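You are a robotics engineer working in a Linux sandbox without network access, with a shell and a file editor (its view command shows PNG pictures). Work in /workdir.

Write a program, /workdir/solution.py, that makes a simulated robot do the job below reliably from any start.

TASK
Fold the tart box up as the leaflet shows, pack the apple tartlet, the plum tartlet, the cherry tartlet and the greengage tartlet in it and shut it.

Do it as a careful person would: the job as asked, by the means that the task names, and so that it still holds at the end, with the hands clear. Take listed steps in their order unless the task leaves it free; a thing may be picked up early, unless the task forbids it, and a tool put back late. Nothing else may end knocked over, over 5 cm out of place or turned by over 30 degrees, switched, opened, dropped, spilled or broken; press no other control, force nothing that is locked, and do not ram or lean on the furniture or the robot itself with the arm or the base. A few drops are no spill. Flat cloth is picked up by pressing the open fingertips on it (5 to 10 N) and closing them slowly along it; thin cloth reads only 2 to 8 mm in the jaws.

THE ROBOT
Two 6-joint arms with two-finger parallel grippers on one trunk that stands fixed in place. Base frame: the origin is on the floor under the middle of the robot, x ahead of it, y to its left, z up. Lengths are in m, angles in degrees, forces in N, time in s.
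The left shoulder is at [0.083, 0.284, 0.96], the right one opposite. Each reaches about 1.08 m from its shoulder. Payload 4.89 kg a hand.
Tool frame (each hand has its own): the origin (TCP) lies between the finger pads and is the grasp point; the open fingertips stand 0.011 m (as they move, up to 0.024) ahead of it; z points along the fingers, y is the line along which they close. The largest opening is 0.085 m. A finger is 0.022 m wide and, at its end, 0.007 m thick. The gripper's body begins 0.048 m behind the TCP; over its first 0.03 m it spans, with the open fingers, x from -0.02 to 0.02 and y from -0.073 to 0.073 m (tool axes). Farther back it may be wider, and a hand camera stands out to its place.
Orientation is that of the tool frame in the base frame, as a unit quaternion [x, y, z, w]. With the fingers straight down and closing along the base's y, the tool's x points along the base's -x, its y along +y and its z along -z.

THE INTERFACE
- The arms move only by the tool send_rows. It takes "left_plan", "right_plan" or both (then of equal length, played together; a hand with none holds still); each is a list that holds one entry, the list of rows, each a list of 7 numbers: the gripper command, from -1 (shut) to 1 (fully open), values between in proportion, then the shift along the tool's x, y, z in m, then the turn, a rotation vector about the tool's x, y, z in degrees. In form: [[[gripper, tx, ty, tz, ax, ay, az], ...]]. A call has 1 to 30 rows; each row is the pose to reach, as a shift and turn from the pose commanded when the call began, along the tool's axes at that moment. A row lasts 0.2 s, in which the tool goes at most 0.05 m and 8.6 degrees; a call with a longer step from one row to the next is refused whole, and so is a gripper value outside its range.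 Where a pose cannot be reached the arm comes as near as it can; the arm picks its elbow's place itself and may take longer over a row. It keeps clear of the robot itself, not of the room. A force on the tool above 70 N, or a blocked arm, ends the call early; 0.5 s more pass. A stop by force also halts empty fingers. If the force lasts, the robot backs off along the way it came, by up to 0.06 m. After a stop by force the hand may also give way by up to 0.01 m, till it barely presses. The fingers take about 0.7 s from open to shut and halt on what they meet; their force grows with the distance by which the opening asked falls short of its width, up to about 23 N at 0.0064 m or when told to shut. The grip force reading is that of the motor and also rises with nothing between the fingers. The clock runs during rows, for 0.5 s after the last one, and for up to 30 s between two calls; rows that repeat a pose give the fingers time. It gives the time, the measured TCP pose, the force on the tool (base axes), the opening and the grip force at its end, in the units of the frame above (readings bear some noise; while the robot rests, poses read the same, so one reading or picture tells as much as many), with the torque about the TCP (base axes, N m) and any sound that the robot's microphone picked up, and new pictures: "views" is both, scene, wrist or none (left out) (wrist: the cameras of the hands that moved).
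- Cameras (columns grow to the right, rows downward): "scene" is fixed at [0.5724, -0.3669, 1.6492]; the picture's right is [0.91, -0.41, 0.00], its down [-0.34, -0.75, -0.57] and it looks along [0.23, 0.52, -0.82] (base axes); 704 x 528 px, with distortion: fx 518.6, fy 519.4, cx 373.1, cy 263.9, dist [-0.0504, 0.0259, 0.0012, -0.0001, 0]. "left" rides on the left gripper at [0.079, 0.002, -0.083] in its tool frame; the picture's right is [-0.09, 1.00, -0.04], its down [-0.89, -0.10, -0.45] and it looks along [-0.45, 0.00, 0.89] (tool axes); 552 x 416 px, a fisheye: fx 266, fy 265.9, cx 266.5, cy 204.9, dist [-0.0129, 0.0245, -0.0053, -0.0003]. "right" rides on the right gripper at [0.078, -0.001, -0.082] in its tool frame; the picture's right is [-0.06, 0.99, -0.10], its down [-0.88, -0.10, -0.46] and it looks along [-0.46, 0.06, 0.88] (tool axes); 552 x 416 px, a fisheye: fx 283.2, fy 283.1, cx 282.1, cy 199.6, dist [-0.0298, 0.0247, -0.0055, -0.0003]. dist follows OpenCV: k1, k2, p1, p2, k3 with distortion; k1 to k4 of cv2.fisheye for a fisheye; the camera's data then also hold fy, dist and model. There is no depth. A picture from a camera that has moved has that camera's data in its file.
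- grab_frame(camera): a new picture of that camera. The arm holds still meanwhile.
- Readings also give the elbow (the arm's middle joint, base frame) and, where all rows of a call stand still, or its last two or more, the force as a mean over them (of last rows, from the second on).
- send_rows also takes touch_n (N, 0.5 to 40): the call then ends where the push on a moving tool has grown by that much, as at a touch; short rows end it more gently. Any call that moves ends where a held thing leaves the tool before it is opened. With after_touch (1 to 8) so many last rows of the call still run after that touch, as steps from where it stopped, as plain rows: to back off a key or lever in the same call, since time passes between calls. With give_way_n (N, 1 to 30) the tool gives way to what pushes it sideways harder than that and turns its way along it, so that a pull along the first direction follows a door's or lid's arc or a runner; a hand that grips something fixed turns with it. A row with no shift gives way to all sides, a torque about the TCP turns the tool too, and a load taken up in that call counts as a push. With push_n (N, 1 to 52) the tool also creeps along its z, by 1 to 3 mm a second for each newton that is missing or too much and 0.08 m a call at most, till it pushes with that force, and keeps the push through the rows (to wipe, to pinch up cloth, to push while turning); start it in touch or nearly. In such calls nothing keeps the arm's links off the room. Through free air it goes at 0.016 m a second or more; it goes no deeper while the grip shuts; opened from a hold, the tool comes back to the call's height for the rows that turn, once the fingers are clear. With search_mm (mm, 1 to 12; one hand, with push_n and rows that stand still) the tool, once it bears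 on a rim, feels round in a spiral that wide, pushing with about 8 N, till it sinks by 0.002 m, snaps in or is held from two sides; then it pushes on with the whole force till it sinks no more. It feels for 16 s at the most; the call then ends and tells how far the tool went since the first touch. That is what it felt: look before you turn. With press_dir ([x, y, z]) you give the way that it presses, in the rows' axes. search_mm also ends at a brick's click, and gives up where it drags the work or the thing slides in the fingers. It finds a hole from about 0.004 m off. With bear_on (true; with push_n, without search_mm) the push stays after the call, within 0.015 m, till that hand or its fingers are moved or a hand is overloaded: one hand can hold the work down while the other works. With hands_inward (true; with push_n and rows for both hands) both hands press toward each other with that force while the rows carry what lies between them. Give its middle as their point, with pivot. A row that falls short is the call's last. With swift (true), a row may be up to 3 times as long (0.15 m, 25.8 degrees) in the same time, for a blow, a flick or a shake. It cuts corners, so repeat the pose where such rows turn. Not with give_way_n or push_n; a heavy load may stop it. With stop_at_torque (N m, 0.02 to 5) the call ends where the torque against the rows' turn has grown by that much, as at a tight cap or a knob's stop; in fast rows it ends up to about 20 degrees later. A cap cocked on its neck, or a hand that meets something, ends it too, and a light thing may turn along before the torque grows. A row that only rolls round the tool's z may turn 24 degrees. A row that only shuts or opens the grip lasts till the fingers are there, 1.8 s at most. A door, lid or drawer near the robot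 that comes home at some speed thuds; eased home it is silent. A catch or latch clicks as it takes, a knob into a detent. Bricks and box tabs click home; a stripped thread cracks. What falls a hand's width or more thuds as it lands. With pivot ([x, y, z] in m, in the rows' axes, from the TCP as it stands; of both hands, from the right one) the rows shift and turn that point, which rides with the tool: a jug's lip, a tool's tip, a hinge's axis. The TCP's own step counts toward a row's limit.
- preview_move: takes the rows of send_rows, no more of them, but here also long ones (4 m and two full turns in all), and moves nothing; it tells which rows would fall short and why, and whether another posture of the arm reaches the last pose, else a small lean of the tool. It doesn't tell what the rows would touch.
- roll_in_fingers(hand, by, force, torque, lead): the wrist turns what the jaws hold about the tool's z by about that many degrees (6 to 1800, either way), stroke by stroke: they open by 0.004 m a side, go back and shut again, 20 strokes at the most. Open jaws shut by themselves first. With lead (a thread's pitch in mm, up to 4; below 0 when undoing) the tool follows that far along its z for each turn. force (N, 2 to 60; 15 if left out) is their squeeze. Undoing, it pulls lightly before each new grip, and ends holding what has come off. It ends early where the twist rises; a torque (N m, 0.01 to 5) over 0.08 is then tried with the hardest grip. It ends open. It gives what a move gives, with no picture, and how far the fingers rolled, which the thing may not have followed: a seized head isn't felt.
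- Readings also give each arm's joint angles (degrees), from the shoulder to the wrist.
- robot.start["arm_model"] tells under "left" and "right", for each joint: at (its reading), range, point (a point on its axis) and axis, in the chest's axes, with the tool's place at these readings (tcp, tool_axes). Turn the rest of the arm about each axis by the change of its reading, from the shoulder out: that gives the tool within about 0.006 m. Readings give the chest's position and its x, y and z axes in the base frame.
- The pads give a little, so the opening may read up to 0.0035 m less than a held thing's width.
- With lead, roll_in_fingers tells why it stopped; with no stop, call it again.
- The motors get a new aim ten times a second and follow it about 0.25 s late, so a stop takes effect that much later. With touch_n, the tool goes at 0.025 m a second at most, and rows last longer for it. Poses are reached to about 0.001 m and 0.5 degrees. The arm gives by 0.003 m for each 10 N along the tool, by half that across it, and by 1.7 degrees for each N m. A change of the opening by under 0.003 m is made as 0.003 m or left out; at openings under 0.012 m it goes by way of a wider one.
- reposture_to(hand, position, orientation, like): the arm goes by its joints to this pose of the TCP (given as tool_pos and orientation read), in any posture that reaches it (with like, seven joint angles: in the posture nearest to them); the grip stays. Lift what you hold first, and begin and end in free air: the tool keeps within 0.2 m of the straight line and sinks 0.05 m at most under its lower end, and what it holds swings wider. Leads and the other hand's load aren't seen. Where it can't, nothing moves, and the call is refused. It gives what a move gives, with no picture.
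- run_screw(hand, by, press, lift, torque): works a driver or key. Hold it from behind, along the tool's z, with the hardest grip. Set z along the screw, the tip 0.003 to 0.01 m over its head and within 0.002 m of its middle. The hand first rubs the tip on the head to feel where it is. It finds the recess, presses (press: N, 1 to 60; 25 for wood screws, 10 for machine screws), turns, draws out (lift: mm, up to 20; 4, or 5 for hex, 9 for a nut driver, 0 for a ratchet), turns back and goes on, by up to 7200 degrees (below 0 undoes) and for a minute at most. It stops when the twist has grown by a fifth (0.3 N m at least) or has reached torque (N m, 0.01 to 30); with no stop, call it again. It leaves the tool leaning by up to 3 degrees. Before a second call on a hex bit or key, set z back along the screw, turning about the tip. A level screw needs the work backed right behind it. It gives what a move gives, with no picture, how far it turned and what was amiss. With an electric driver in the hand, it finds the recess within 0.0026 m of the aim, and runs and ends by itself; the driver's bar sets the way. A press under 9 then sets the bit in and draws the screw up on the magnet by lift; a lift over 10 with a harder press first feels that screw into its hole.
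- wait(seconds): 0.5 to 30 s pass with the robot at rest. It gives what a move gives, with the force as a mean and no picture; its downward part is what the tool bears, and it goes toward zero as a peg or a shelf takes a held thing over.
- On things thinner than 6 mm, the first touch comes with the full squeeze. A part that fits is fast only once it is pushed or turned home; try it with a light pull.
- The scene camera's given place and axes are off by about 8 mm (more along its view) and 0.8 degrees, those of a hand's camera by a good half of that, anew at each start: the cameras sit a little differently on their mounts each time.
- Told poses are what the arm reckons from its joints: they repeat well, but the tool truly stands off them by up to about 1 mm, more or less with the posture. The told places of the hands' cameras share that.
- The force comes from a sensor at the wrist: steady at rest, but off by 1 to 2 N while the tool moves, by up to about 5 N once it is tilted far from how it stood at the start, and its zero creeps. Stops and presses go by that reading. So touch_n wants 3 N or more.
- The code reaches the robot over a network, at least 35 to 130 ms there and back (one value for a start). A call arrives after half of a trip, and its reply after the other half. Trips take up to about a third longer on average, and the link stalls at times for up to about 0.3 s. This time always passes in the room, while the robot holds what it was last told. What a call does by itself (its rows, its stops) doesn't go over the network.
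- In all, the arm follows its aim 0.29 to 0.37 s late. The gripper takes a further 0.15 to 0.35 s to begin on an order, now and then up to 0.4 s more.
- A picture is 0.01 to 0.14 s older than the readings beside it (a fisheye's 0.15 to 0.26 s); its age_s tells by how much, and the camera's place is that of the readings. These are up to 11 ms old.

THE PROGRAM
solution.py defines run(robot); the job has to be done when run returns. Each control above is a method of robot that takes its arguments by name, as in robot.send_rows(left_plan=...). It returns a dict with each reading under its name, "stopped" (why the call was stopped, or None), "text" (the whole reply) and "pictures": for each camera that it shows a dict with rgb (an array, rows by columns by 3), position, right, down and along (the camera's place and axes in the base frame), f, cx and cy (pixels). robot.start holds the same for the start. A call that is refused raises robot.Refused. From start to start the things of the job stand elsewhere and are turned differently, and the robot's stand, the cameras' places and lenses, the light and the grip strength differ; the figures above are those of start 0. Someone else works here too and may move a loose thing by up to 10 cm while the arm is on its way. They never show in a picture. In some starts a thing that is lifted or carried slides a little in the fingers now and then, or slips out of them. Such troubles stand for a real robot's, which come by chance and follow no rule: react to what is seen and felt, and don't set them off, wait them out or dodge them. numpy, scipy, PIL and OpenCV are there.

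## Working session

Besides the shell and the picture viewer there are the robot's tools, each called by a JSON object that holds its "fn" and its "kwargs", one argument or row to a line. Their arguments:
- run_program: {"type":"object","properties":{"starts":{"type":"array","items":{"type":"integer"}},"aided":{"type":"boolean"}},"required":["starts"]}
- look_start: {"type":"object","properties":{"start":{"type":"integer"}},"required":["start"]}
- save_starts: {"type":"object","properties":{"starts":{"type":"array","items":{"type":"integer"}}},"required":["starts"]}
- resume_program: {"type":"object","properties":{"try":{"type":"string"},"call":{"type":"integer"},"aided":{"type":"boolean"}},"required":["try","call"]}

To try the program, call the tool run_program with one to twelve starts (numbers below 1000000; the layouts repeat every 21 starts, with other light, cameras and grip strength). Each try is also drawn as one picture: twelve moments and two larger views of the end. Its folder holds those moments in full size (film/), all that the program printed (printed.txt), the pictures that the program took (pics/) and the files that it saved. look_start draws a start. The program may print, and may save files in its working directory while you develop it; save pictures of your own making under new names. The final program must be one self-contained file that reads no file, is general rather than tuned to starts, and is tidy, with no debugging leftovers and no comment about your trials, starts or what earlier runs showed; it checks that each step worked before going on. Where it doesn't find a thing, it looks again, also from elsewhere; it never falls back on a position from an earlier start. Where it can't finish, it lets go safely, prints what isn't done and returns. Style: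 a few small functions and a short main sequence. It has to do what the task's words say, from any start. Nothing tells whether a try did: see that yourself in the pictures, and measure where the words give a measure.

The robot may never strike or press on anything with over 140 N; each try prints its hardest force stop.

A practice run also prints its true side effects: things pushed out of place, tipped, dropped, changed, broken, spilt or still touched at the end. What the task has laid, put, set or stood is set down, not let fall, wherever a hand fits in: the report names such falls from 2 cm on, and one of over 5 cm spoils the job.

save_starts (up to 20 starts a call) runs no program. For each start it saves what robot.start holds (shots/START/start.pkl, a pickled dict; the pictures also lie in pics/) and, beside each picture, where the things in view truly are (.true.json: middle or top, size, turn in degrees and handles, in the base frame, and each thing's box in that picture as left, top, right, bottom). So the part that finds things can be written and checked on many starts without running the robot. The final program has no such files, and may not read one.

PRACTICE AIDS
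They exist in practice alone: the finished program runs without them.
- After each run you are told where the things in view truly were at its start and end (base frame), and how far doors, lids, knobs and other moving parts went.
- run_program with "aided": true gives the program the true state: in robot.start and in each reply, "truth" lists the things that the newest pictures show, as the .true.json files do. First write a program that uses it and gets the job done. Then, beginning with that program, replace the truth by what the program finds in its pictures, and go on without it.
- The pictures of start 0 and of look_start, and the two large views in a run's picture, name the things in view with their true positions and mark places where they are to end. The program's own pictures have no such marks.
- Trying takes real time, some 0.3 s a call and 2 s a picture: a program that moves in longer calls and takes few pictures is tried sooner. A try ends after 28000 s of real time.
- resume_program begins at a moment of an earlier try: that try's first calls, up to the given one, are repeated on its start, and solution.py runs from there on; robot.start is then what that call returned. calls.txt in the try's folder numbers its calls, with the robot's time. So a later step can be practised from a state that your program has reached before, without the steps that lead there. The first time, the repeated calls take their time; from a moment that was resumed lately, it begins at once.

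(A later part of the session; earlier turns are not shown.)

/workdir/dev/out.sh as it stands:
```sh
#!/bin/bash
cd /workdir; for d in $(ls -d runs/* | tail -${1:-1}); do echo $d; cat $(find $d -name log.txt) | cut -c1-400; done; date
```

View /workdir/pics/a.png

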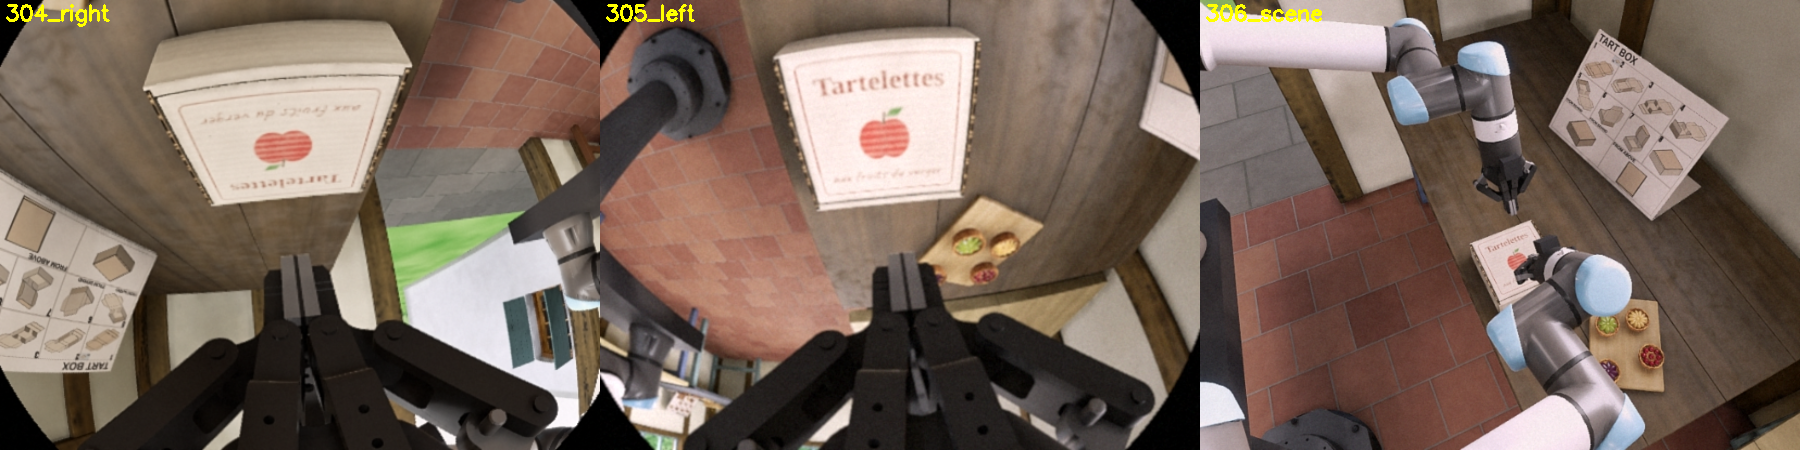

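{"fn": "run_program", "kwargs": {
  "starts": [1,5,6,10,11,12,14,19],
  "aided": true
}}

```text
start 1: the program ran to its end; ended at 294 s after 124 calls; force stops 1, the hardest at 70 N; side effects: tart box is still touched; tart box inner is still touched; picture: runs/042_start1/film.png
truly, at the start (base frame, m): tart box middle [0.801, 0.137, 0.748], turned -11.0 degrees; apple tartlet middle [0.872, -0.253, 0.768], turned -177.0 degrees; tart box inside top [0.801, 0.139, 0.75], turned -11.0 degrees; plum tartlet middle [0.765, -0.242, 0.768], turned 140.0 degrees; cherry tartlet middle [0.813, -0.329, 0.768], turned 28.0 degrees; greengage tartlet middle [0.814, -0.16, 0.768], turned -129.0 degrees; tart box left side middle [0.698, 0.157, 0.748], turned to -0.0 degrees (shut 90.0, open 0.0); tart box left front ear middle [0.677, 0.049, 0.748], turned to -0.0 degrees (shut 90.0, open 0.0); tart box left back ear middle [0.719, 0.264, 0.748], turned to 0.0 degrees (shut 90.0, open 0.0); pastry board middle [0.816, -0.241, 0.753], turned -43.0 degrees; tart box front wall middle [0.78, 0.029, 0.748], turned to -0.0 degrees (shut 90.0, open 0.0); tart box wall top middle [0.775, 0.001, 0.748], turned to -0.0 degrees (shut 90.0, open 0.0); tart box inner wall middle [0.769, -0.027, 0.748], turned to -0.0 degrees (shut 90.0, open 0.0); tart box back wall middle [0.822, 0.245, 0.748], turned to -0.0 degrees (shut 90.0, open 0.0); tart box left lid wing middle [0.749, 0.369, 0.748], turned to 0.0 degrees (shut 90.0, open 0.0)
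truly, at the end (base frame, m): tart box middle [0.65, 0.189, 0.748], turned -1.0 degrees; apple tartlet middle [0.872, -0.253, 0.768], turned -177.0 degrees; tart box inside top [0.65, 0.191, 0.75], turned -1.0 degrees; plum tartlet middle [0.765, -0.242, 0.768], turned 140.0 degrees; cherry tartlet middle [0.813, -0.329, 0.768], turned 28.0 degrees; greengage tartlet middle [0.814, -0.16, 0.768], turned -129.0 degrees; tart box inner wall middle [0.649, 0.116, 0.779], turned to 115.4 degrees (shut 90.0, open 0.0); tart box wall top middle [0.649, 0.108, 0.801], turned to 53.2 degrees (shut 90.0, open 0.0); tart box front wall middle [0.649, 0.105, 0.774], turned to 89.8 degrees (shut 90.0, open 0.0); tart box left front ear middle [0.598, 0.109, 0.775], turned to 89.6 degrees (shut 90.0, open 0.0); tart box right side middle [0.73, 0.188, 0.774], turned to 87.6 degrees (shut 90.0, open 0.0); tart box left side middle [0.57, 0.19, 0.774], turned to 87.6 degrees (shut 90.0, open 0.0); tart box right back ear middle [0.703, 0.272, 0.775], turned to 84.7 degrees (shut 90.0, open 0.0); tart box left back ear middle [0.599, 0.273, 0.775], turned to 84.7 degrees (shut 90.0, open 0.0); tart box back wall middle [0.651, 0.299, 0.748], turned to 0.0 degrees (shut 90.0, open 0.0); tart box lid middle [0.652, 0.404, 0.748], turned to -0.0 degrees (shut 90.0, open 0.0)
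truly, parts that move: tart box left side turns from 90 (shut) to 0 (open) degrees: -0 at the start, -0.1 to 134.3 on the way, 87.6 at the end; tart box left front ear turns from 90 (shut) to 0 (open) degrees: -0 at the start, -0.3 to 144.8 on the way, 89.6 at the end; tart box left back ear turns from 90 (shut) to 0 (open) degrees: 0 at the start, -0.3 to 145.3 on the way, 84.7 at the end; tart box front wall turns from 90 (shut) to 0 (open) degrees: -0 at the start, -0 to 92 on the way, 89.8 at the end; tart box wall top turns from 90 (shut) to 0 (open) degrees: -0 at the start, -0 to 60.1 on the way, 53.2 at the end; tart box inner wall turns from 90 (shut) to 0 (open) degrees: -0 at the start, -1.7 to 120.7 on the way, 115.4 at the end; tart box back wall turns from 90 (shut) to 0 (open) degrees: -0 at the start, -0 to -0 on the way, 0 at the end; tart box left lid wing turns from 90 (shut) to 0 (open) degrees: 0 at the start, 0 to 0 on the way, 0 at the end

start 5: the program ran to its end; ended at 333 s after 116 calls; force stops 0; side effects: none; picture: runs/042_start5/film.png
truly, at the start (base frame, m): tart box middle [0.812, 0.378, 0.737], turned 23.0 degrees; apple tartlet middle [0.953, 0.02, 0.757], turned 134.0 degrees; tart box inside top [0.812, 0.38, 0.738], turned 23.0 degrees; plum tartlet middle [1.022, 0.0, 0.757], turned -158.0 degrees; cherry tartlet middle [0.903, -0.041, 0.757], turned -2.0 degrees; greengage tartlet middle [0.955, -0.125, 0.757], turned 21.0 degrees; tart box left side middle [0.716, 0.338, 0.737], turned to -0.0 degrees (shut 90.0, open 0.0); tart box left back ear middle [0.674, 0.439, 0.737], turned to 0.0 degrees (shut 90.0, open 0.0); tart box left front ear middle [0.759, 0.237, 0.737], turned to -0.0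 degrees (shut 90.0, open 0.0); tart box left lid wing middle [0.641, 0.542, 0.737], turned to 0.0 degrees (shut 90.0, open 0.0); tart box back wall middle [0.77, 0.48, 0.737], turned to -0.0 degrees (shut 90.0, open 0.0); tart box front wall middle [0.855, 0.277, 0.737], turned to -0.0 degrees (shut 90.0, open 0.0); tart box wall top middle [0.866, 0.251, 0.737], turned to -0.0 degrees (shut 90.0, open 0.0); tart box inner wall middle [0.877, 0.224, 0.737], turned to -0.0 degrees (shut 90.0, open 0.0); tart box lid middle [0.729, 0.576, 0.737], turned to -0.0 degrees (shut 90.0, open 0.0)
truly, at the end (base frame, m): tart box middle [0.784, 0.197, 0.737], turned -2.0 degrees; apple tartlet middle [0.953, 0.02, 0.757], turned 134.0 degrees; tart box inside top [0.784, 0.199, 0.738], turned -2.0 degrees; plum tartlet middle [1.022, 0.0, 0.757], turned -158.0 degrees; cherry tartlet middle [0.903, -0.041, 0.757], turned -2.0 degrees; greengage tartlet middle [0.955, -0.125, 0.757], turned 21.0 degrees; tart box left back ear middle [0.683, 0.309, 0.737], turned to 0.0 degrees (shut 90.0, open 0.0); tart box left side middle [0.68, 0.2, 0.737], turned to -0.1 degrees (shut 90.0, open 0.0); tart box back wall middle [0.788, 0.307, 0.737], turned to -0.0 degrees (shut 90.0, open 0.0); tart box left lid wing middle [0.696, 0.417, 0.737], turned to -0.0 degrees (shut 90.0, open 0.0); tart box left front ear middle [0.677, 0.09, 0.737], turned to 0.0 degrees (shut 90.0, open 0.0); tart box lid middle [0.79, 0.411, 0.737], turned to 0.0 degrees (shut 90.0, open 0.0); tart box front wall middle [0.781, 0.087, 0.737], turned to 0.0 degrees (shut 90.0, open 0.0); tart box right back ear middle [0.892, 0.304, 0.737], turned to 0.0 degrees (shut 90.0, open 0.0); tart box wall top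 middle [0.781, 0.059, 0.737], turned to -0.0 degrees (shut 90.0, open 0.0); tart box right side middle [0.889, 0.194, 0.737], turned to -0.0 degrees (shut 90.0, open 0.0)
truly, parts that move: tart box left side turns from 90 (shut) to 0 (open) degrees: -0 at the start, -0.1 to -0 on the way, -0.1 at the end; tart box left back ear turns from 90 (shut) to 0 (open) degrees: 0 at the start, 0 to 0 on the way, 0 at the end; tart box left front ear turns from 90 (shut) to 0 (open) degrees: -0 at the start, -0 to -0 on the way, 0 at the end; tart box left lid wing turns from 90 (shut) to 0 (open) degrees: 0 at the start, 0 to 0 on the way, -0 at the end; tart box back wall turns from 90 (shut) to 0 (open) degrees: -0 at the start, -0 to -0 on the way, -0 at the end; tart box front wall turns from 90 (shut) to 0 (open) degrees: -0 at the start, -0 to -0 on the way, 0 at the end; tart box wall top turns from 90 (shut) to 0 (open) degrees: -0 at the start, -0 to -0 on the way, -0 at the end; tart box inner wall turns from 90 (shut) to 0 (open) degrees: -0 at the start, -0 to -0 on the way, -0 at the end

start 6: the program ran to its end; ended at 155 s after 73 calls; force stops 0; side effects: tart box is still touched; picture: runs/042_start6/film.png
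truly, at the start (base frame, m): tart box middle [0.814, 0.111, 0.737], turned 0.0 degrees; apple tartlet middle [0.748, -0.185, 0.758], turned 106.0 degrees; tart box inside top [0.814, 0.113, 0.739], turned 0.0 degrees; plum tartlet middle [0.852, -0.193, 0.758], turned -134.0 degrees; cherry tartlet middle [0.84, -0.28, 0.758], turned 82.0 degrees; greengage tartlet middle [0.753, -0.28, 0.758], turned -70.0 degrees; tart box left side middle [0.709, 0.111, 0.737], turned to -0.0 degrees (shut 90.0, open 0.0); tart box left back ear middle [0.71, 0.221, 0.737], turned to 0.0 degrees (shut 90.0, open 0.0); tart box left front ear middle [0.708, 0.001, 0.737], turned to -0.0 degrees (shut 90.0, open 0.0); pastry board middle [0.805, -0.246, 0.741], turned 6.0 degrees; tart box left lid wing middle [0.721, 0.329, 0.737], turned to 0.0 degrees (shut 90.0, open 0.0); tart box back wall middle [0.814, 0.221, 0.737], turned to -0.0 degrees (shut 90.0, open 0.0); tart box front wall middle [0.813, 0.001, 0.737], turned to -0.0 degrees (shut 90.0, open 0.0); tart box wall top middle [0.813, -0.028, 0.737], turned to -0.0 degrees (shut 90.0, open 0.0); tart box inner wall middle [0.813, -0.056, 0.737], turned to -0.0 degrees (shut 90.0, open 0.0); tart box lid middle [0.815, 0.325, 0.737], turned to 0.0 degrees (shut 90.0, open 0.0)
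truly, at the end (base frame, m): tart box middle [0.762, 0.19, 0.737], turned 6.0 degrees; apple tartlet middle [0.748, -0.185, 0.758], turned 106.0 degrees; tart box inside top [0.762, 0.192, 0.739], turned 6.0 degrees; cherry tartlet middle [0.84, -0.28, 0.758], turned 82.0 degrees; tart box front wall middle [0.773, 0.081, 0.737], turned to 0.1 degrees (shut 90.0, open 0.0); tart box right side middle [0.866, 0.201, 0.737], turned to -0.0 degrees (shut 90.0, open 0.0); tart box wall top middle [0.776, 0.052, 0.737], turned to -0.0 degrees (shut 90.0, open 0.0); tart box inner wall middle [0.779, 0.024, 0.737], turned to -0.0 degrees (shut 90.0, open 0.0); tart box right back ear middle [0.854, 0.31, 0.737], turned to 0.1 degrees (shut 90.0, open 0.0); tart box right front ear middle [0.877, 0.092, 0.737], turned to 0.1 degrees (shut 90.0, open 0.0); tart box left front ear middle [0.669, 0.07, 0.737], turned to 0.0 degrees (shut 90.0, open 0.0); tart box left side middle [0.658, 0.179, 0.737], turned to 0.0 degrees (shut 90.0, open 0.0); tart box back wall middle [0.75, 0.299, 0.737], turned to 0.0 degrees (shut 90.0, open 0.0); tart box left back ear middle [0.646, 0.288, 0.737], turned to 0.1 degrees (shut 90.0, open 0.0); tart box right lid wing middle [0.833, 0.416, 0.737], turned to 0.0 degrees (shut 90.0, open 0.0); leaflet middle [1.128, 0.22, 0.868], turned -84.0 degrees
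truly, parts that move: tart box left side turns from 90 (shut) to 0 (open) degrees: -0 at the start, -0 to -0 on the way, 0 at the end; tart box left back ear turns from 90 (shut) to 0 (open) degrees: 0 at the start, 0 to 0.1 on the way, 0.1 at the end; tart box left front ear turns from 90 (shut) to 0 (open) degrees: -0 at the start, -0 to -0 on the way, 0 at the end; tart box left lid wing turns from 90 (shut) to 0 (open) degrees: 0 at the start, 0 to 0 on the way, 0 at the end; tart box back wall turns from 90 (shut) to 0 (open) degrees: -0 at the start, -0 to -0 on the way, 0 at the end; tart box front wall turns from 90 (shut) to 0 (open) degrees: -0 at the start, -0 to 0.1 on the way, 0.1 at the end; tart box wall top turns from 90 (shut) to 0 (open) degrees: -0 at the start, -0 to -0 on the way, -0 at the end; tart box inner wall turns from 90 (shut) to 0 (open) degrees: -0 at the start, -0 to -0 on the way, -0 at the end

start 10: the program ran to its end; ended at 583 s after 255 calls; force stops 0; side effects: none; picture: runs/042_start10/film.png
truly, at the start (base frame, m): tart box middle [0.746, 0.252, 0.741], turned 16.0 degrees; apple tartlet middle [0.808, -0.144, 0.761], turned 160.0 degrees; tart box inside top [0.746, 0.254, 0.742], turned 16.0 degrees; plum tartlet middle [0.889, -0.107, 0.761], turned -162.0 degrees; cherry tartlet middle [0.763, -0.068, 0.761], turned -20.0 degrees; greengage tartlet middle [0.831, -0.019, 0.761], turned 21.0 degrees; tart box left back ear middle [0.615, 0.328, 0.741], turned to 0.0 degrees (shut 90.0, open 0.0); tart box left lid wing middle [0.595, 0.435, 0.741], turned to 0.0 degrees (shut 90.0, open 0.0); tart box back wall middle [0.715, 0.357, 0.741], turned to -0.0 degrees (shut 90.0, open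 0.0); tart box lid middle [0.686, 0.458, 0.741], turned to -0.0 degrees (shut 90.0, open 0.0); tart box left side middle [0.646, 0.223, 0.741], turned to 0.0 degrees (shut 90.0, open 0.0); tart box lid flap middle [0.658, 0.554, 0.741], turned to 0.0 degrees (shut 90.0, open 0.0); tart box right lid wing middle [0.776, 0.487, 0.741], turned to 0.0 degrees (shut 90.0, open 0.0); tart box right back ear middle [0.816, 0.386, 0.741], turned to 0.0 degrees (shut 90.0, open 0.0); tart box left front ear middle [0.676, 0.117, 0.741], turned to -0.0 degrees (shut 90.0, open 0.0); tart box right side middle [0.847, 0.281, 0.741], turned to -0.0 degrees (shut 90.0, open 0.0)
truly, at the end (base frame, m): apple tartlet middle [0.808, -0.144, 0.761], turned 160.0 degrees; plum tartlet middle [0.889, -0.107, 0.761], turned -162.0 degrees; cherry tartlet middle [0.763, -0.068, 0.761], turned -20.0 degrees; greengage tartlet middle [0.831, -0.019, 0.761], turned 21.0 degrees; tart box wall top middle [0.73, 0.09, 0.792], turned to 85.4 degrees (shut 90.0, open 0.0); tart box lid flap middle [0.73, 0.101, 0.77], turned to 102.9 degrees (shut 90.0, open 0.0); tart box inner wall middle [0.73, 0.094, 0.767], turned to 93.8 degrees (shut 90.0, open 0.0); tart box front wall middle [0.73, 0.087, 0.766], turned to 89.5 degrees (shut 90.0, open 0.0); tart box lid middle [0.729, 0.175, 0.791], turned to 90.0 degrees (shut 90.0, open 0.0); tart box right lid wing middle [0.804, 0.173, 0.771], turned to 87.8 degrees (shut 90.0, open 0.0); tart box left lid wing middle [0.654, 0.171, 0.771], turned to 87.9 degrees (shut 90.0, open 0.0); tart box right side middle [0.808, 0.172, 0.766], turned to 89.2 degrees (shut 90.0, open 0.0); tart box left side middle [0.65, 0.17, 0.766], turned to 89.5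 degrees (shut 90.0, open 0.0); tart box back wall middle [0.728, 0.255, 0.766], turned to 90.4 degrees (shut 90.0, open 0.0); pastry board middle [0.824, -0.065, 0.745], turned 33.0 degrees
truly, parts that move: tart box left back ear turns from 90 (shut) to 0 (open) degrees: 0 at the start, -0.1 to 146.2 on the way, 89.9 at the end; tart box left lid wing turns from 90 (shut) to 0 (open) degrees: 0 at the start, -2.8 to 143 on the way, 87.9 at the end; tart box back wall turns from 90 (shut) to 0 (open) degrees: -0 at the start, -0.1 to 90.5 on the way, 90.4 at the end; tart box lid turns from 90 (shut) to 0 (open) degrees: -0 at the start, -0.4 to 90 on the way, 90 at the end; tart box left side turns from 90 (shut) to 0 (open) degrees: 0 at the start, -2.2 to 133.7 on the way, 89.5 at the end; tart box lid flap turns from 90 (shut) to 0 (open) degrees: 0 at the start, 0 to 172 on the way, 102.9 at the end; tart box right lid wing turns from 90 (shut) to 0 (open) degrees: 0 at the start, 0 to 143.1 on the way, 87.8 at the end; tart box right back ear turns from 90 (shut) to 0 (open) degrees: 0 at the start, -0.1 to 145.5 on the way, 89.9 at the end

start 11: the program ran to its end; ended at 231 s after 65 calls; force stops 0; side effects: none; picture: runs/042_start11/film.png
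truly, at the start (base frame, m): tart box middle [0.791, 0.231, 0.734], turned 173.0 degrees; apple tartlet middle [0.946, -0.165, 0.755], turned -161.0 degrees; tart box inside top [0.791, 0.229, 0.736], turned 173.0 degrees; plum tartlet middle [1.063, -0.243, 0.755], turned 142.0 degrees; cherry tartlet middle [1.013, -0.141, 0.755], turned -121.0 degrees; greengage tartlet middle [1.0, -0.286, 0.755], turned 115.0 degrees; tart box right side middle [0.687, 0.243, 0.734], turned to -0.0 degrees (shut 90.0, open 0.0); tart box right front ear middle [0.7, 0.352, 0.734], turned to -0.0 degrees (shut 90.0, open 0.0); tart box right back ear middle [0.674, 0.134, 0.734], turned to 0.0 degrees (shut 90.0, open 0.0); tart box front wall middle [0.804, 0.34, 0.734], turned to -0.0 degrees (shut 90.0, open 0.0); tart box wall top middle [0.807, 0.368, 0.734], turned to -0.0 degrees (shut 90.0, open 0.0); tart box inner wall middle [0.811, 0.397, 0.734], turned to 0.0 degrees (shut 90.0, open 0.0); tart box back wall middle [0.778, 0.122, 0.734], turned to -0.0 degrees (shut 90.0, open 0.0); tart box right lid wing middle [0.672, 0.026, 0.734], turned to 0.0 degrees (shut 90.0, open 0.0); tart box left side middle [0.895, 0.218, 0.734], turned to -0.0 degrees (shut 90.0, open 0.0); tart box left front ear middle [0.908, 0.327, 0.734], turned to -0.0 degrees (shut 90.0, open 0.0)
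truly, at the end (base frame, m): tart box middle [0.699, -0.027, 0.735], turned 112.0 degrees; apple tartlet middle [0.946, -0.165, 0.755], turned -161.0 degrees; tart box inside top [0.697, -0.027, 0.736], turned 112.0 degrees; plum tartlet middle [1.063, -0.243, 0.755], turned 142.0 degrees; cherry tartlet middle [1.013, -0.141, 0.755], turned -121.0 degrees; greengage tartlet middle [1.0, -0.286, 0.755], turned 115.0 degrees; tart box left lid wing middle [0.533, -0.196, 0.73], turned to 0.1 degrees (shut 90.0, open 0.0); tart box right side middle [0.659, 0.07, 0.734], turned to 0.0 degrees (shut 90.0, open 0.0); tart box right front ear middle [0.761, 0.112, 0.734], turned to 0.1 degrees (shut 90.0, open 0.0); tart box left back ear middle [0.637, -0.165, 0.735], turned to 0.0 degrees (shut 90.0, open 0.0); tart box right back ear middle [0.558, 0.029, 0.734], turned to 0.0 degrees (shut 90.0, open 0.0); tart box front wall middle [0.8, 0.015, 0.735], turned to 0.0 degrees (shut 90.0, open 0.0)
truly, parts that move: tart box right side turns from 90 (shut) to 0 (open) degrees: -0 at the start, -0 to -0 on the way, 0 at the end; tart box right front ear turns from 90 (shut) to 0 (open) degrees: -0 at the start, -0 to 0.1 on the way, 0.1 at the end; tart box right back ear turns from 90 (shut) to 0 (open) degrees: 0 at the start, 0 to 0 on the way, 0 at the end; tart box front wall turns from 90 (shut) to 0 (open) degrees: -0 at the start, -0 to -0 on the way, 0 at the end; tart box wall top turns from 90 (shut) to 0 (open) degrees: -0 at the start, -0 to -0 on the way, -0 at the end; tart box inner wall turns from 90 (shut) to 0 (open) degrees: 0 at the start, 0 to 0 on the way, 0 at the end; tart box back wall turns from 90 (shut) to 0 (open) degrees: -0 at the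 start, -0.8 to -0 on the way, -0.8 at the end; tart box right lid wing turns from 90 (shut) to 0 (open) degrees: 0 at the start, 0 to 0 on the way, 0 at the end

start 12: the program ran to its end; ended at 529 s after 228 calls; force stops 0; side effects: none; picture: runs/042_start12/film.png
truly, at the start (base frame, m): tart box middle [0.726, 0.116, 0.741], turned -9.0 degrees; apple tartlet middle [1.059, -0.215, 0.762], turned 102.0 degrees; tart box inside top [0.726, 0.118, 0.742], turned -9.0 degrees; plum tartlet middle [1.018, -0.125, 0.762], turned -13.0 degrees; cherry tartlet middle [0.977, -0.26, 0.762], turned 120.0 degrees; greengage tartlet middle [0.927, -0.164, 0.762], turned 102.0 degrees; tart box left side middle [0.623, 0.133, 0.741], turned to -0.0 degrees (shut 90.0, open 0.0); tart box left back ear middle [0.64, 0.241, 0.741], turned to 0.0 degrees (shut 90.0, open 0.0); tart box left front ear middle [0.606, 0.024, 0.741], turned to -0.0 degrees (shut 90.0, open 0.0); tart box back wall middle [0.743, 0.225, 0.741], turned to -0.0 degrees (shut 90.0, open 0.0); tart box front wall middle [0.709, 0.008, 0.741], turned to -0.0 degrees (shut 90.0, open 0.0); tart box left lid wing middle [0.667, 0.346, 0.741], turned to 0.0 degrees (shut 90.0, open 0.0); tart box wall top middle [0.704, -0.021, 0.741], turned to -0.0 degrees (shut 90.0, open 0.0); tart box inner wall middle [0.7, -0.049, 0.741], turned to -0.0 degrees (shut 90.0, open 0.0); tart box lid middle [0.76, 0.328, 0.741], turned to 0.0 degrees (shut 90.0, open 0.0); tart box right side middle [0.829, 0.1, 0.741], turned to -0.0 degrees (shut 90.0, open 0.0)
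truly, at the end (base frame, m): apple tartlet middle [1.059, -0.215, 0.762], turned 102.0 degrees; plum tartlet middle [1.018, -0.125, 0.762], turned -13.0 degrees; cherry tartlet middle [0.977, -0.26, 0.762], turned 120.0 degrees; greengage tartlet middle [0.927, -0.164, 0.762], turned 102.0 degrees; tart box wall top middle [0.717, 0.028, 0.792], turned to 84.2 degrees (shut 90.0, open 0.0); tart box lid flap middle [0.718, 0.039, 0.771], turned to 102.9 degrees (shut 90.0, open 0.0); tart box inner wall middle [0.717, 0.031, 0.768], turned to 95.0 degrees (shut 90.0, open 0.0); tart box front wall middle [0.716, 0.024, 0.767], turned to 89.5 degrees (shut 90.0, open 0.0); tart box lid middle [0.724, 0.113, 0.792], turned to 89.7 degrees (shut 90.0, open 0.0); tart box left lid wing middle [0.649, 0.116, 0.772], turned to 87.8 degrees (shut 90.0, open 0.0); tart box left side middle [0.645, 0.115, 0.767], turned to 89.2 degrees (shut 90.0, open 0.0); tart box right side middle [0.803, 0.101, 0.767], turned to 89.2 degrees (shut 90.0, open 0.0); tart box back wall middle [0.731, 0.192, 0.767], turned to 90.5 degrees (shut 90.0, open 0.0); pastry board middle [1.002, -0.19, 0.746], turned -65.0 degrees
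truly, parts that move: tart box left side turns from 90 (shut) to 0 (open) degrees: -0 at the start, -0 to 134.6 on the way, 89.2 at the end; tart box left back ear turns from 90 (shut) to 0 (open) degrees: 0 at the start, -0.7 to 145.4 on the way, 90 at the end; tart box left front ear turns from 90 (shut) to 0 (open) degrees: -0 at the start, -0.7 to 144.1 on the way, 89.6 at the end; tart box back wall turns from 90 (shut) to 0 (open) degrees: -0 at the start, -0.1 to 90.5 on the way, 90.5 at the end; tart box front wall turns from 90 (shut) to 0 (open) degrees: -0 at the start, -0 to 91.7 on the way, 89.5 at the end; tart box left lid wing turns from 90 (shut) to 0 (open) degrees: 0 at the start, 0 to 142.1 on the way, 87.8 at the end; tart box wall top turns from 90 (shut) to 0 (open) degrees: -0 at the start, -0 to 84.3 on the way, 84.2 at the end; tart box inner wall turns from 90 (shut) to 0 (open) degrees: -0 at the start, -2.9 to 121 on the way, 95 at the end

start 14: the program ran to its end; ended at 530 s after 240 calls; force stops 0; side effects: none; picture: runs/042_start14/film.png
truly, at the start (base frame, m): tart box middle [0.768, 0.201, 0.734], turned -34.0 degrees; apple tartlet middle [0.653, -0.445, 0.755], turned -121.0 degrees; tart box inside top [0.769, 0.203, 0.736], turned -34.0 degrees; plum tartlet middle [0.707, -0.376, 0.755], turned -127.0 degrees; cherry tartlet middle [0.777, -0.382, 0.755], turned -75.0 degrees; greengage tartlet middle [0.772, -0.489, 0.755], turned -157.0 degrees; pastry board middle [0.738, -0.417, 0.739], turned -107.0 degrees; tart box left front ear middle [0.62, 0.17, 0.734], turned to -0.0 degrees (shut 90.0, open 0.0); tart box front wall middle [0.706, 0.111, 0.734], turned to -0.0 degrees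 (shut 90.0, open 0.0); tart box wall top middle [0.69, 0.087, 0.734], turned to -0.0 degrees (shut 90.0, open 0.0); tart box inner wall middle [0.674, 0.064, 0.734], turned to 0.0 degrees (shut 90.0, open 0.0); tart box left side middle [0.682, 0.261, 0.734], turned to -0.0 degrees (shut 90.0, open 0.0); tart box right front ear middle [0.792, 0.052, 0.734], turned to -0.0 degrees (shut 90.0, open 0.0); tart box left back ear middle [0.744, 0.351, 0.734], turned to 0.0 degrees (shut 90.0, open 0.0); tart box right side middle [0.855, 0.142, 0.734], turned to -0.0 degrees (shut 90.0, open 0.0); tart box back wall middle [0.83, 0.292, 0.734], turned to -0.0 degrees (shut 90.0, open 0.0)
truly, at the end (base frame, m): tart box middle [0.696, 0.13, 0.735], turned -4.0 degrees; apple tartlet middle [0.653, -0.445, 0.755], turned -121.0 degrees; tart box inside top [0.696, 0.132, 0.736], turned -4.0 degrees; plum tartlet middle [0.707, -0.376, 0.755], turned -127.0 degrees; cherry tartlet middle [0.777, -0.382, 0.755], turned -75.0 degrees; greengage tartlet middle [0.772, -0.489, 0.755], turned -157.0 degrees; tart box lid flap middle [0.691, 0.071, 0.831], turned to 102.9 degrees (shut 90.0, open 0.0); tart box wall top middle [0.69, 0.049, 0.786], turned to 88.6 degrees (shut 90.0, open 0.0); tart box lid middle [0.697, 0.147, 0.818], turned to 70.4 degrees (shut 90.0, open 0.0); tart box front wall middle [0.689, 0.046, 0.76], turned to 89.4 degrees (shut 90.0, open 0.0); tart box right lid wing middle [0.771, 0.13, 0.802], turned to 87.3 degrees (shut 90.0, open 0.0); tart box left lid wing middle [0.621, 0.141, 0.802], turned to 87.3 degrees (shut 90.0, open 0.0); tart box right side middle [0.775, 0.124, 0.76], turned to 89.2 degrees (shut 90.0, open 0.0); tart box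 left side middle [0.617, 0.136, 0.76], turned to 89.2 degrees (shut 90.0, open 0.0); tart box back wall middle [0.702, 0.216, 0.76], turned to 84.8 degrees (shut 90.0, open 0.0)
truly, parts that move: tart box left front ear turns from 90 (shut) to 0 (open) degrees: -0 at the start, -0 to 143 on the way, 89.6 at the end; tart box front wall turns from 90 (shut) to 0 (open) degrees: -0 at the start, -0 to 91.9 on the way, 89.4 at the end; tart box wall top turns from 90 (shut) to 0 (open) degrees: -0 at the start, -0 to 89.4 on the way, 88.6 at the end; tart box inner wall turns from 90 (shut) to 0 (open) degrees: 0 at the start, -1.3 to 120.7 on the way, 90.6 at the end; tart box left side turns from 90 (shut) to 0 (open) degrees: -0 at the start, -0 to 133.6 on the way, 89.2 at the end; tart box right front ear turns from 90 (shut) to 0 (open) degrees: -0 at the start, -0 to 141.9 on the way, 89.6 at the end; tart box left back ear turns from 90 (shut) to 0 (open) degrees: 0 at the start, 0 to 145.5 on the way, 84.5 at the end; tart box right side turns from 90 (shut) to 0 (open) degrees: -0 at the start, -0 to 134.1 on the way, 89.2 at the end

start 19: the program ran to its end; ended at 521 s after 235 calls; force stops 0; side effects: none; picture: runs/042_start19/film.png
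truly, at the start (base frame, m): tart box middle [0.741, 0.286, 0.739], turned 17.0 degrees; apple tartlet middle [0.809, -0.113, 0.76], turned 117.0 degrees; tart box inside top [0.741, 0.288, 0.74], turned 17.0 degrees; plum tartlet middle [0.887, -0.179, 0.76], turned 127.0 degrees; cherry tartlet middle [0.759, -0.193, 0.76], turned 177.0 degrees; greengage tartlet middle [0.845, -0.242, 0.76], turned 52.0 degrees; tart box left side middle [0.641, 0.255, 0.739], turned to -0.0 degrees (shut 90.0, open 0.0); tart box left front ear middle [0.674, 0.15, 0.739], turned to -0.0 degrees (shut 90.0, open 0.0); tart box left back ear middle [0.609, 0.359, 0.739], turned to 0.0 degrees (shut 90.0, open 0.0); pastry board middle [0.813, -0.162, 0.744], turned 57.0 degrees; tart box front wall middle [0.774, 0.181, 0.739], turned to -0.0 degrees (shut 90.0, open 0.0); tart box wall top middle [0.782, 0.153, 0.739], turned to -0.0 degrees (shut 90.0, open 0.0); tart box inner wall middle [0.791, 0.126, 0.739], turned to -0.0 degrees (shut 90.0, open 0.0); tart box back wall middle [0.709, 0.391, 0.739], turned to -0.0 degrees (shut 90.0, open 0.0); tart box left lid wing middle [0.587, 0.466, 0.739], turned to 0.0 degrees (shut 90.0, open 0.0)
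truly, at the end (base frame, m): apple tartlet middle [0.809, -0.113, 0.76], turned 117.0 degrees; plum tartlet middle [0.887, -0.179, 0.76], turned 127.0 degrees; cherry tartlet middle [0.759, -0.193, 0.76], turned 177.0 degrees; greengage tartlet middle [0.845, -0.242, 0.76], turned 52.0 degrees; tart box wall top middle [0.696, 0.066, 0.79], turned to 88.4 degrees (shut 90.0, open 0.0); tart box lid flap middle [0.695, 0.078, 0.769], turned to 102.9 degrees (shut 90.0, open 0.0); tart box inner wall middle [0.696, 0.07, 0.765], turned to 90.8 degrees (shut 90.0, open 0.0); tart box front wall middle [0.696, 0.063, 0.765], turned to 89.4 degrees (shut 90.0, open 0.0); tart box lid middle [0.691, 0.152, 0.79], turned to 89.8 degrees (shut 90.0, open 0.0); tart box left lid wing middle [0.616, 0.145, 0.77], turned to 87.8 degrees (shut 90.0, open 0.0); tart box right lid wing middle [0.767, 0.153, 0.77], turned to 87.8 degrees (shut 90.0, open 0.0); tart box left side middle [0.612, 0.143, 0.765], turned to 89.2 degrees (shut 90.0, open 0.0); tart box right side middle [0.771, 0.152, 0.765], turned to 89.2 degrees (shut 90.0, open 0.0); tart box back wall middle [0.687, 0.231, 0.765], turned to 90.4 degrees (shut 90.0, open 0.0); pastry board middle [0.813, -0.162, 0.744], turned 57.0 degrees; leaflet middle [1.08, 0.367, 0.87], turned -71.0 degrees
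truly, parts that move: tart box left side turns from 90 (shut) to 0 (open) degrees: -0 at the start, -0 to 132.9 on the way, 89.2 at the end; tart box left front ear turns from 90 (shut) to 0 (open) degrees: -0 at the start, -0 to 144 on the way, 89.6 at the end; tart box left back ear turns from 90 (shut) to 0 (open) degrees: 0 at the start, 0 to 142.6 on the way, 89.9 at the end; tart box front wall turns from 90 (shut) to 0 (open) degrees: -0 at the start, -0.1 to 91.7 on the way, 89.4 at the end; tart box wall top turns from 90 (shut) to 0 (open) degrees: -0 at the start, -2.2 to 89 on the way, 88.4 at the end; tart box inner wall turns from 90 (shut) to 0 (open) degrees: -0 at the start, -0.1 to 120.9 on the way, 90.8 at the end; tart box back wall turns from 90 (shut) to 0 (open) degrees: -0 at the start, -0.1 to 90.5 on the way, 90.4 at the end; tart box left lid wing turns from 90 (shut) to 0 (open) degrees: 0 at the start, 0 to 143.5 on the way, 87.8 at the end
```

```bash
cd /workdir && dev/out.sh 8 | grep -E "^runs|FAILED|done (lay_out|roll|shut)|UTC"
```

```text
runs/042_start1
#40 100s == done lay_out true [ 0.5  0.6 -0.4] 0.5 tilt 0 
#121 294s FAILED roll_inner_wall Trouble('the right hand was stopped: stopped in row 3 (right hand): the force on the tool passed its limit at 70 N (the readings are from after the stop) (hand on the other arm); the commanded pose is now the measured one') 
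runs/042_start10
#45 111s == done lay_out true [0.9 0.9 0.9] -0.1 tilt 0 
#144 337s == done roll_inner_wall true [ 1.2 -5.6  0.9] 0.3 tilt 0 FW=90 IW=94 LBE=85 LFE=90 LS=89 RBE=85 RFE=90 RS=89 WT=85
#255 583s == done shut_lid BW=90 FW=90 IW=94 LLW=88 LS=90 L=90 LF=103 RLW=88 RS=89 WT=85
runs/042_start11
#62 230s FAILED lay_out Trouble('the box cannot be made out') 
runs/042_start12
#27 69s == done lay_out true [0.8 0.3 0.1] 0.2 tilt 0 
#123 295s == done roll_inner_wall true [ 0.3 -4.6  0.1] -0.2 tilt 0 FW=90 IW=97 LBE=85 LFE=90 LS=89 RBE=84 RFE=90 RS=89 WT=82
#228 528s == done shut_lid BW=90 FW=90 IW=95 LLW=88 LS=89 L=90 LF=103 RS=89 WT=84
runs/042_start14
#34 85s == done lay_out true [ 0.9  0.6 -1.1] -0.1 tilt 0 
#134 304s == done roll_inner_wall true [ 0.7 -6.  -0.1] -0.3 tilt 0 FW=90 IW=93 LBE=85 LFE=90 LS=89 RBE=85 RFE=90 RS=89 WT=86
#240 530s == done shut_lid true [ 0.3 -1.8 -0.1] -0.2 tilt 0 BW=85 FW=89 LLW=87 LS=89 L=70 LF=103 RLW=87 RS=89 WT=89
runs/042_start19
#33 80s == done lay_out true [-0.6 -0.2 -0.1] 0.3 tilt 0 
#132 297s == done roll_inner_wall true [ 0.3 -4.2 -0.1] -0.0 tilt 0 FW=90 IW=97 LBE=83 LFE=90 LS=89 RBE=85 RFE=90 RS=89 WT=82
#235 521s == done shut_lid BW=90 FW=89 IW=91 LLW=88 LS=89 L=90 LF=103 RLW=88 RS=89 WT=88
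runs/042_start5
#113 332s FAILED lay_out Trouble('the blank could not be brought within reach of both hands') 
runs/042_start6
#39 102s == done lay_out true [-0.3  1.3 -0.2] -0.5 tilt 0 
#70 154s FAILED fold_sides Trouble('a panel slips off the fingers') 
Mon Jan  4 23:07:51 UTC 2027
```

```bash
cd /workdir && tail -22 runs/042_start1/log.txt | cut -c1-220; echo; tail -22 runs/042_start6/log.txt | cut -c1-220;  echo; tail -14 runs/042_start14/log.txt | cut -c1-220; echo; cat runs/042_start11/log.txt | cut -c1-200
```

```text
#86 226s ear r cmd [-46.1 -53.   14. ] meas [-45.7 -52.9  13.9] F [ 0.5 -0.2 -0.6] w 0.0 
#88 229s == done fold_ears true [ 1.1  1.  -0.4] 0.1 tilt 0 LBE=85 LFE=84 LS=75 RBE=85 RFE=82 RS=76
#89 232s locate [649.9 200.1 746.9] -0.7 moved [ 1.8 -0.4] -0.2 share 1.0 true [-0.7  1.4 -0.4] 0.3 tilt 0 LBE=85 LFE=84 LS=75 RBE=85 RFE=82 RS=76
#91 236s down r cmd [60.5 -0.  -2. ] meas [59.7 -0.2 -0.3] F [-0.9 -1.1  3.1] w 0.0 
#92 237s edge r cmd [49.5 -0.  -2. ] meas [52.6 -0.2 -0.1] F [10.4 -1.1  5. ] w 0.0 
#93 242s lifted r cmd [19.5 -0.  41.2] meas [20.  -0.3 42.1] F [4.1 0.1 2.7] w 0.0 
#102 260s == done raise_front true [-0.9  1.5 -0.4] -0.2 tilt 0 FW=48 IW=22 LBE=85 LFE=84 LS=75 RBE=85 RFE=82 RS=75 WT=4
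#104 266s tipped r cmd [ 45.  -61.8  60.2] meas [ 44.9 -61.9  65. ] F [-1.6 -2.8  8.8] w 0.0 
#107 272s taken l cmd [  0.  -42.8  57.3] meas [  0.  -43.1  63.5] F [-2.5 -1.3 16. ] w 0.0 
#110 278s roll l cmd [  0.  -44.8  45.3] meas [  0.1 -44.2  53.5] F [-3.2 -0.1 21.8] w 0.0 
#111 280s roll l cmd [ -0.  -47.8  35.3] meas [  0.1 -47.4  38.9] F [-0.1 -0.7  9.8] w 0.0 
#112 281s roll l cmd [  0.  -53.8  23.3] meas [  0.4 -51.9  31.7] F [-2.8  3.6 21.1] w 0.0 
#113 283s roll l cmd [ -0.  -62.8  14.3] meas [  1.1 -58.8  21.7] F [-1.2  9.4 18.5] w 0.0 
#114 284s roll l cmd [  0.  -70.8   9.3] meas [  1.2 -68.1  11. ] F [1.3 4.5 4.4] w 0.0 
#115 286s roll l cmd [ -0.  -74.8   7.3] meas [  0.6 -72.5   7.6] F [1.3 4.4 1.2] w 0.0 
#116 287s roll l cmd [ -0.  -78.8   5.3] meas [  1.  -75.1   7. ] F [0.4 8.5 3.9] w 0.0 
#120 293s pinned l cmd [ -0.  -76.5  -2. ] meas [  1.1 -73.    5.6] F [-3.3  8.2 19.7] w 0.0 
#121 294s    > ['stops so far: 1, the hardest at 70 N', 'stopped in row 3 (right hand): the force on the tool passed its limit at 70 N (the readings are from after the stop) (hand on the other arm); the comm']
#121 294s FAILED roll_inner_wall Trouble('the right hand was stopped: stopped in row 3 (right hand): the force on the tool passed its limit at 70 N (the readings are from after the stop) (hand on the other arm); the comm
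#122 294s true [ 0.3 -8.8 -0.4] 0.0 tilt 0 FW=90 IW=116 LBE=85 LFE=90 LS=88 RBE=85 RFE=90 RS=88 WT=53
#123 294s true [ 0.3 -8.8 -0.4] 0.0 tilt 0 FW=90 IW=115 LBE=85 LFE=90 LS=88 RBE=85 RFE=90 RS=88 WT=53
#124 294s true [ 0.2 -8.8 -0.4] 0.1 tilt 0 FW=90 IW=115 LBE=85 LFE=90 LS=88 RBE=85 RS=88 WT=53

#17 43s == done peek true [ 0.1 -0.4 -0.2] 0.1 tilt 0 
#18 45s locate [814.6 111.7 735.7] -0.5 moved [0.9 0.5] -0.0 share 1.0 true [-0.9 -0.8 -0.2] 0.3 tilt 0 
#18 45s push (130+68j) (777+121j) 5 risk [0.] margins now [ 22.5  42.8  20.3 -60.    8.1  29.3]
#24 62s locate [777.1 115.4 735.7] 3.7 moved [-0.5 -5.5] -1.6 share 1.0 true [-1.1 -0.3 -0.2] 0.2 tilt 0 
#24 62s push (-0-193.5j) (772+190j) 1 risk [0.] margins now [ 18.9   5.3  30.  -16.4  27.   54.3]
#30 80s locate [774.5 192.4 735.7] 1.0 moved [2.1 2.4] 0.1 share 1.0 true [-0.9 -0.8 -0.2] 0.1 tilt 0 
#33 93s calib 0.71 [-2.8 -1.6  3.2 -0.1  0.4 -0.6] [-1.2  1.8 -4.2  0.3  0.4 -0.5]
#38 102s locate [773.8 190.4 735.7] 1.6 moved [-0.3 -0.4] -0.0 share 0.64 true [-0.3  1.5 -0.2] -0.5 tilt 0 
#39 102s == done lay_out true [-0.3  1.3 -0.2] -0.5 tilt 0 
#41 107s down l cmd [63.  0. -2.] meas [63.3 -0.5 -0. ] F [ 1.  -0.   3.7] w 0.0 
#44 111s edge l cmd [47.2  0.  -2. ] meas [53.5  0.6  0.4] F [17.  -0.1  1.1] w 0.0 
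#45 115s lifted l cmd [27.9  0.  35.1] meas [27.8 -0.7 35. ] F [-0.5 -0.9  0.1] w 0.0 
#48 119s down l cmd [63.  0. -2.] meas [63.4  0.4 -0.1] F [-1.5  0.6  2.6] w 0.0 
#56 130s edge l cmd [24.6  0.  -2. ] meas [27.  -0.6  2.9] F [4.3 0.2 8.9] w 0.0 
#57 134s lifted l cmd [ 3.7 -0.  38.3] meas [ 3.3 -0.5 38.6] F [-0.8 -0.5 -1.6] w 0.0 
#60 138s down l cmd [63.  0. -2.] meas [64.4  0.2  0.1] F [1.3 0.4 2.4] w 0.0 
#68 149s edge l cmd [17. -0. -2.] meas [19.9 -0.2  2.9] F [4.3 1.  8. ] w 0.0 
#69 153s lifted l cmd [-3.6  0.  37.9] meas [-3.5  0.2 37.5] F [ 0.   0.7 -1.1] w 0.0 
#70 154s FAILED fold_sides Trouble('a panel slips off the fingers') 
#71 154s true [-12.1  -0.1  -0.2] 4.6 tilt 0 
#72 154s true [-12.1  -0.   -0.2] 4.5 tilt 0 
#73 154s true [-12.1  -0.   -0.2] 4.5 tilt 0 

#216 485s repressed r cmd [  0.  -79.9  30.9] meas [ -1.3 -78.6  53. ] F [-10.5  -4.   42.3] w 0.0 true [-0.5 -2.1 -1.1] 0.2 tilt 0 BW=28 FW=90 IW=90 LBE=84 LS=89 LF=103 RBE=84 RFE=90 RS=89 WT=89
#218 487s == done fold_lid_panels true [-0.5 -2.1 -1.1] 0.2 tilt 0 BW=28 FW=89 IW=90 LBE=84 LS=89 LF=103 RBE=84 RFE=90 RS=89 WT=89
#219 487s == done pack true [-0.5 -2.1 -1.1] 0.2 tilt 0 BW=28 FW=89 IW=90 LBE=84 LS=89 LF=103 RBE=84 RFE=90 RS=89 WT=89
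#220 490s locate [695.5 131.8 733.6] -4.2 moved [-0.8 -4.3] 0.2 share 0.97 true [ 0.4  2.2 -1.1] -0.1 tilt 0 BW=28 FW=89 IW=90 LBE=84 LS=89 LF=103 RBE=84 RFE=90 RS=89 WT=89
#225 503s upright l cmd [ -0.   93.  182.4] meas [ -0.5  92.9 182.8] F [0.3 1.4 0.3] w 0.0 true [ 0.5 -0.1  2.9] 0.2 tilt 2 FW=89 IW=90 LLW=84 LS=89 L=6 LF=103 RFE=90 RLW=83 RS=89 WT=89
#227 506s closing l cmd [ -0.    5.  155.1] meas [ -0.7   5.4 156.5] F [-0.1  1.7  1.4] w 0.0 true [0.5 0.2 3.9] -0.2 tilt 3 FW=89 IW=90 LLW=84 LS=89 L=36 LF=103 RFE=90 RLW=83 RS=89 WT=89
#227 506s closing r cmd [ -0.  -91.2  35.3] meas [  0.7 -91.9  34.7] F [ 0.  -0.2 -0.6] w 0.0 
#229 508s closing l cmd [ -0.  -25.3 121.4] meas [ -0.3 -25.6 122.6] F [0.4 1.9 1.7] w 0.0 true [0.5 0.2 2.9] -0.2 tilt 2 FW=90 IW=90 LLW=87 LS=89 L=58 LF=103 RFE=90 RLW=87 RS=89 WT=89
#229 508s closing r cmd [ -0.  -91.2  35.3] meas [  0.6 -91.9  34.7] F [-0.1 -0.5 -0.7] w 0.0 
#231 510s closing l cmd [  0.  -40.9  85.6] meas [ -0.7 -41.3  86.5] F [0.5 1.4 2.2] w 0.0 true [ 0.6 -1.9 -1.1] -0.3 tilt 0 FW=89 IW=91 LLW=88 LS=89 L=75 LF=103 RFE=90 RLW=88 RS=89 WT=89
#231 510s closing r cmd [ -0.  -91.2  35.3] meas [  0.6 -91.7  34.6] F [ 0.1  0.1 -0.4] w 0.0 
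#233 512s closing l cmd [  0.  -45.2  55.3] meas [ -0.8 -45.4  56.4] F [0.9 1.2 1.9] w 0.0 true [ 0.3 -1.9 -1.1] -0.3 tilt 0 FW=89 IW=91 LLW=88 LS=89 L=89 LF=103 RFE=90 RLW=88 RS=89 WT=89
#233 512s closing r cmd [ -0.  -91.2  35.3] meas [  0.7 -91.8  34.7] F [ 0.2  0.1 -0.6] w 0.0 
#240 530s == done shut_lid true [ 0.3 -1.8 -0.1] -0.2 tilt 0 BW=85 FW=89 LLW=87 LS=89 L=70 LF=103 RLW=87 RS=89 WT=89

#7 23s    > ['touch']
#8 24s calib 0.89 [-4.2 -1.9 -8.9 -0.4 -0.3 -0.4] [ 0.9  5.1  5.   0.4 -0.  -0.4]
#8 24s edge [587.9 160.3 732.3] 1.0 board [773.3  -7.2 732.3] 108
#9 24s == done survey true [ 1.7 -5.   0.2] -0.0 tilt 0 
#17 44s == done peek true [ 1.7 -5.   0.2] -0.0 tilt 0 
#18 46s locate [792.6 225.9 732.3] 173.2 moved [-0.4 -0.5] 0.0 share 1.0 true [ 2.1 -4.4  0.2] 0.1 tilt 0 
#18 46s push (-0-193.5j) (757-84j) 130 risk [27.7] margins now [-489.6  145.8   56.4  326.5 -156.  -127.5]
#24 78s locate [742.4 -66.8 732.3] 141.8 moved [22.8 -0.1] 12.1 share 0.78 true [ 4.6 -1.9  0.2] 0.1 tilt 0 
#24 78s push 337j (759-47j) 139 risk [0.] margins now [-395.4   90.5  -13.8  255.3    5.9   68.4]
#25 86s    > ['left hand out of reach, approached as far as the arm can: row 7 (row 7: the arm would meet the other arm; short by 0.01 m and 1.0 degrees)']
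#26 88s    > ['left hand out of reach, approached as far as the arm can: row 1 (row 1: the arm would meet the other arm; short by 0.03 m and 2.0 degrees)']
#27 88s    > ['left hand out of reach, approached as far as the arm can: row 1 (row 1: the arm would meet the other arm; short by 0.042 m and 3.0 degrees)']
#30 94s locate [742.3 -66.9 732.3] 141.8 moved [-1.  25.5] 3.3 share 0.78 true [ 4.5 -2.1  0.2] 0.1 tilt 0 
#30 94s push 337j (750-55j) 140 risk [0.] margins now [-395.5   90.4  -13.8  255.3    6.1   68.6]
#31 100s    > ['left hand out of reach, approached as far as the arm can: row 8 (row 8: the arm would meet the other arm; short by 0.008 m and 1.0 degrees)']
#32 101s    > ['left hand out of reach, approached as far as the arm can: row 1 (row 1: the arm would meet the other arm; short by 0.042 m and 2.0 degrees)']
#33 102s    > ['left hand out of reach, approached as far as the arm can: row 1 (row 1: the arm would meet the other arm; short by 0.039 m and 2.0 degrees)']
#36 108s locate [742.3 -67.1 732.3] 141.8 moved [-1.8 14.4] 2.1 share 0.78 true [ 4.7 -2.3  0.2] 0.0 tilt 0 
#36 108s push 337j (752-53j) 139 risk [0.] margins now [-395.4   90.4  -13.8  255.2    6.2   68.7]
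#37 114s    > ['left hand out of reach, approached as far as the arm can: row 8 (row 8: the arm would meet the other arm; short by 0.014 m and 2.0 degrees)']
#38 115s    > ['left hand out of reach, approached as far as the arm can: row 1 (row 1: the arm would meet the other arm; short by 0.03 m and 2.0 degrees)']
#39 116s    > ['left hand out of reach, approached as far as the arm can: row 1 (row 1: the arm would meet the other arm; short by 0.041 m and 2.0 degrees)']
#42 122s locate [742.7 -67.  732.3] 141.8 moved [-2.2 17.2] 2.8 share 0.78 true [ 4.9 -2.   0.2] 0.0 tilt 0 
#42 122s push (-117.5+230j) (713+53j) 68 risk [29.9] margins now [-395.5   90.8  -13.8  254.9    5.9   68.3]
#48 156s locate [701.  -32.  732.3] 112.0 moved [-83.  -20.5] 43.9 share 0.57 true [ 5.8 -0.2  1.2] 0.2 tilt 0 
#48 156s push (-117.5+230j) (720+70j) 52 risk [3.] margins now [-306.1   49.7  -13.8  297.1  -24.8   82.1]
#54 188s locate [701.1 -31.8 732.3] 112.1 moved [-91.9 -47. ] 59.8 share 0.64 true [5.7 0.  1.2] 0.2 tilt 0 
#54 188s push (-117.5+230j) (735+87j) 38 risk [4.] margins now [-306.2   49.8  -13.8  297.1  -25.1   81.8]
#62 230s FAILED lay_out Trouble('the box cannot be made out') 
#63 230s true [-98.4 -66.9   1.2] 73.7 tilt 0 
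#64 230s true [-98.4 -66.9   1.2] 73.7 tilt 0 
#65 230s true [-98.4 -66.9   1.2] 73.7 tilt 0 
```

```bash
cd /workdir && ls runs/042_start1/film; python - <<'E'
import glob,cv2,numpy as np
o=[]
for r in('042_start1','042_start6','042_start14'):
    f=sorted(glob.glob(f'runs/{r}/pics/*.png'))[-3:]
    for p in f:
        im=cv2.resize(cv2.imread(p),(600,450)); cv2.putText(im,r[4:]+' '+p.split('/')[-1][:-4],(5,20),0,.7,(0,255,255),2); o.append(im)
cv2.imwrite('pics/a.png',np.vstack([np.hstack(o[i:i+3]) for i in range(0,9,3)]))
E
```

```text
00_0s.png
01_25s.png
02_45s.png
03_67s.png
04_91s.png
05_113s.png
06_135s.png
07_163s.png
08_193s.png
09_229s.png
10_275s.png
11_294s.png
```

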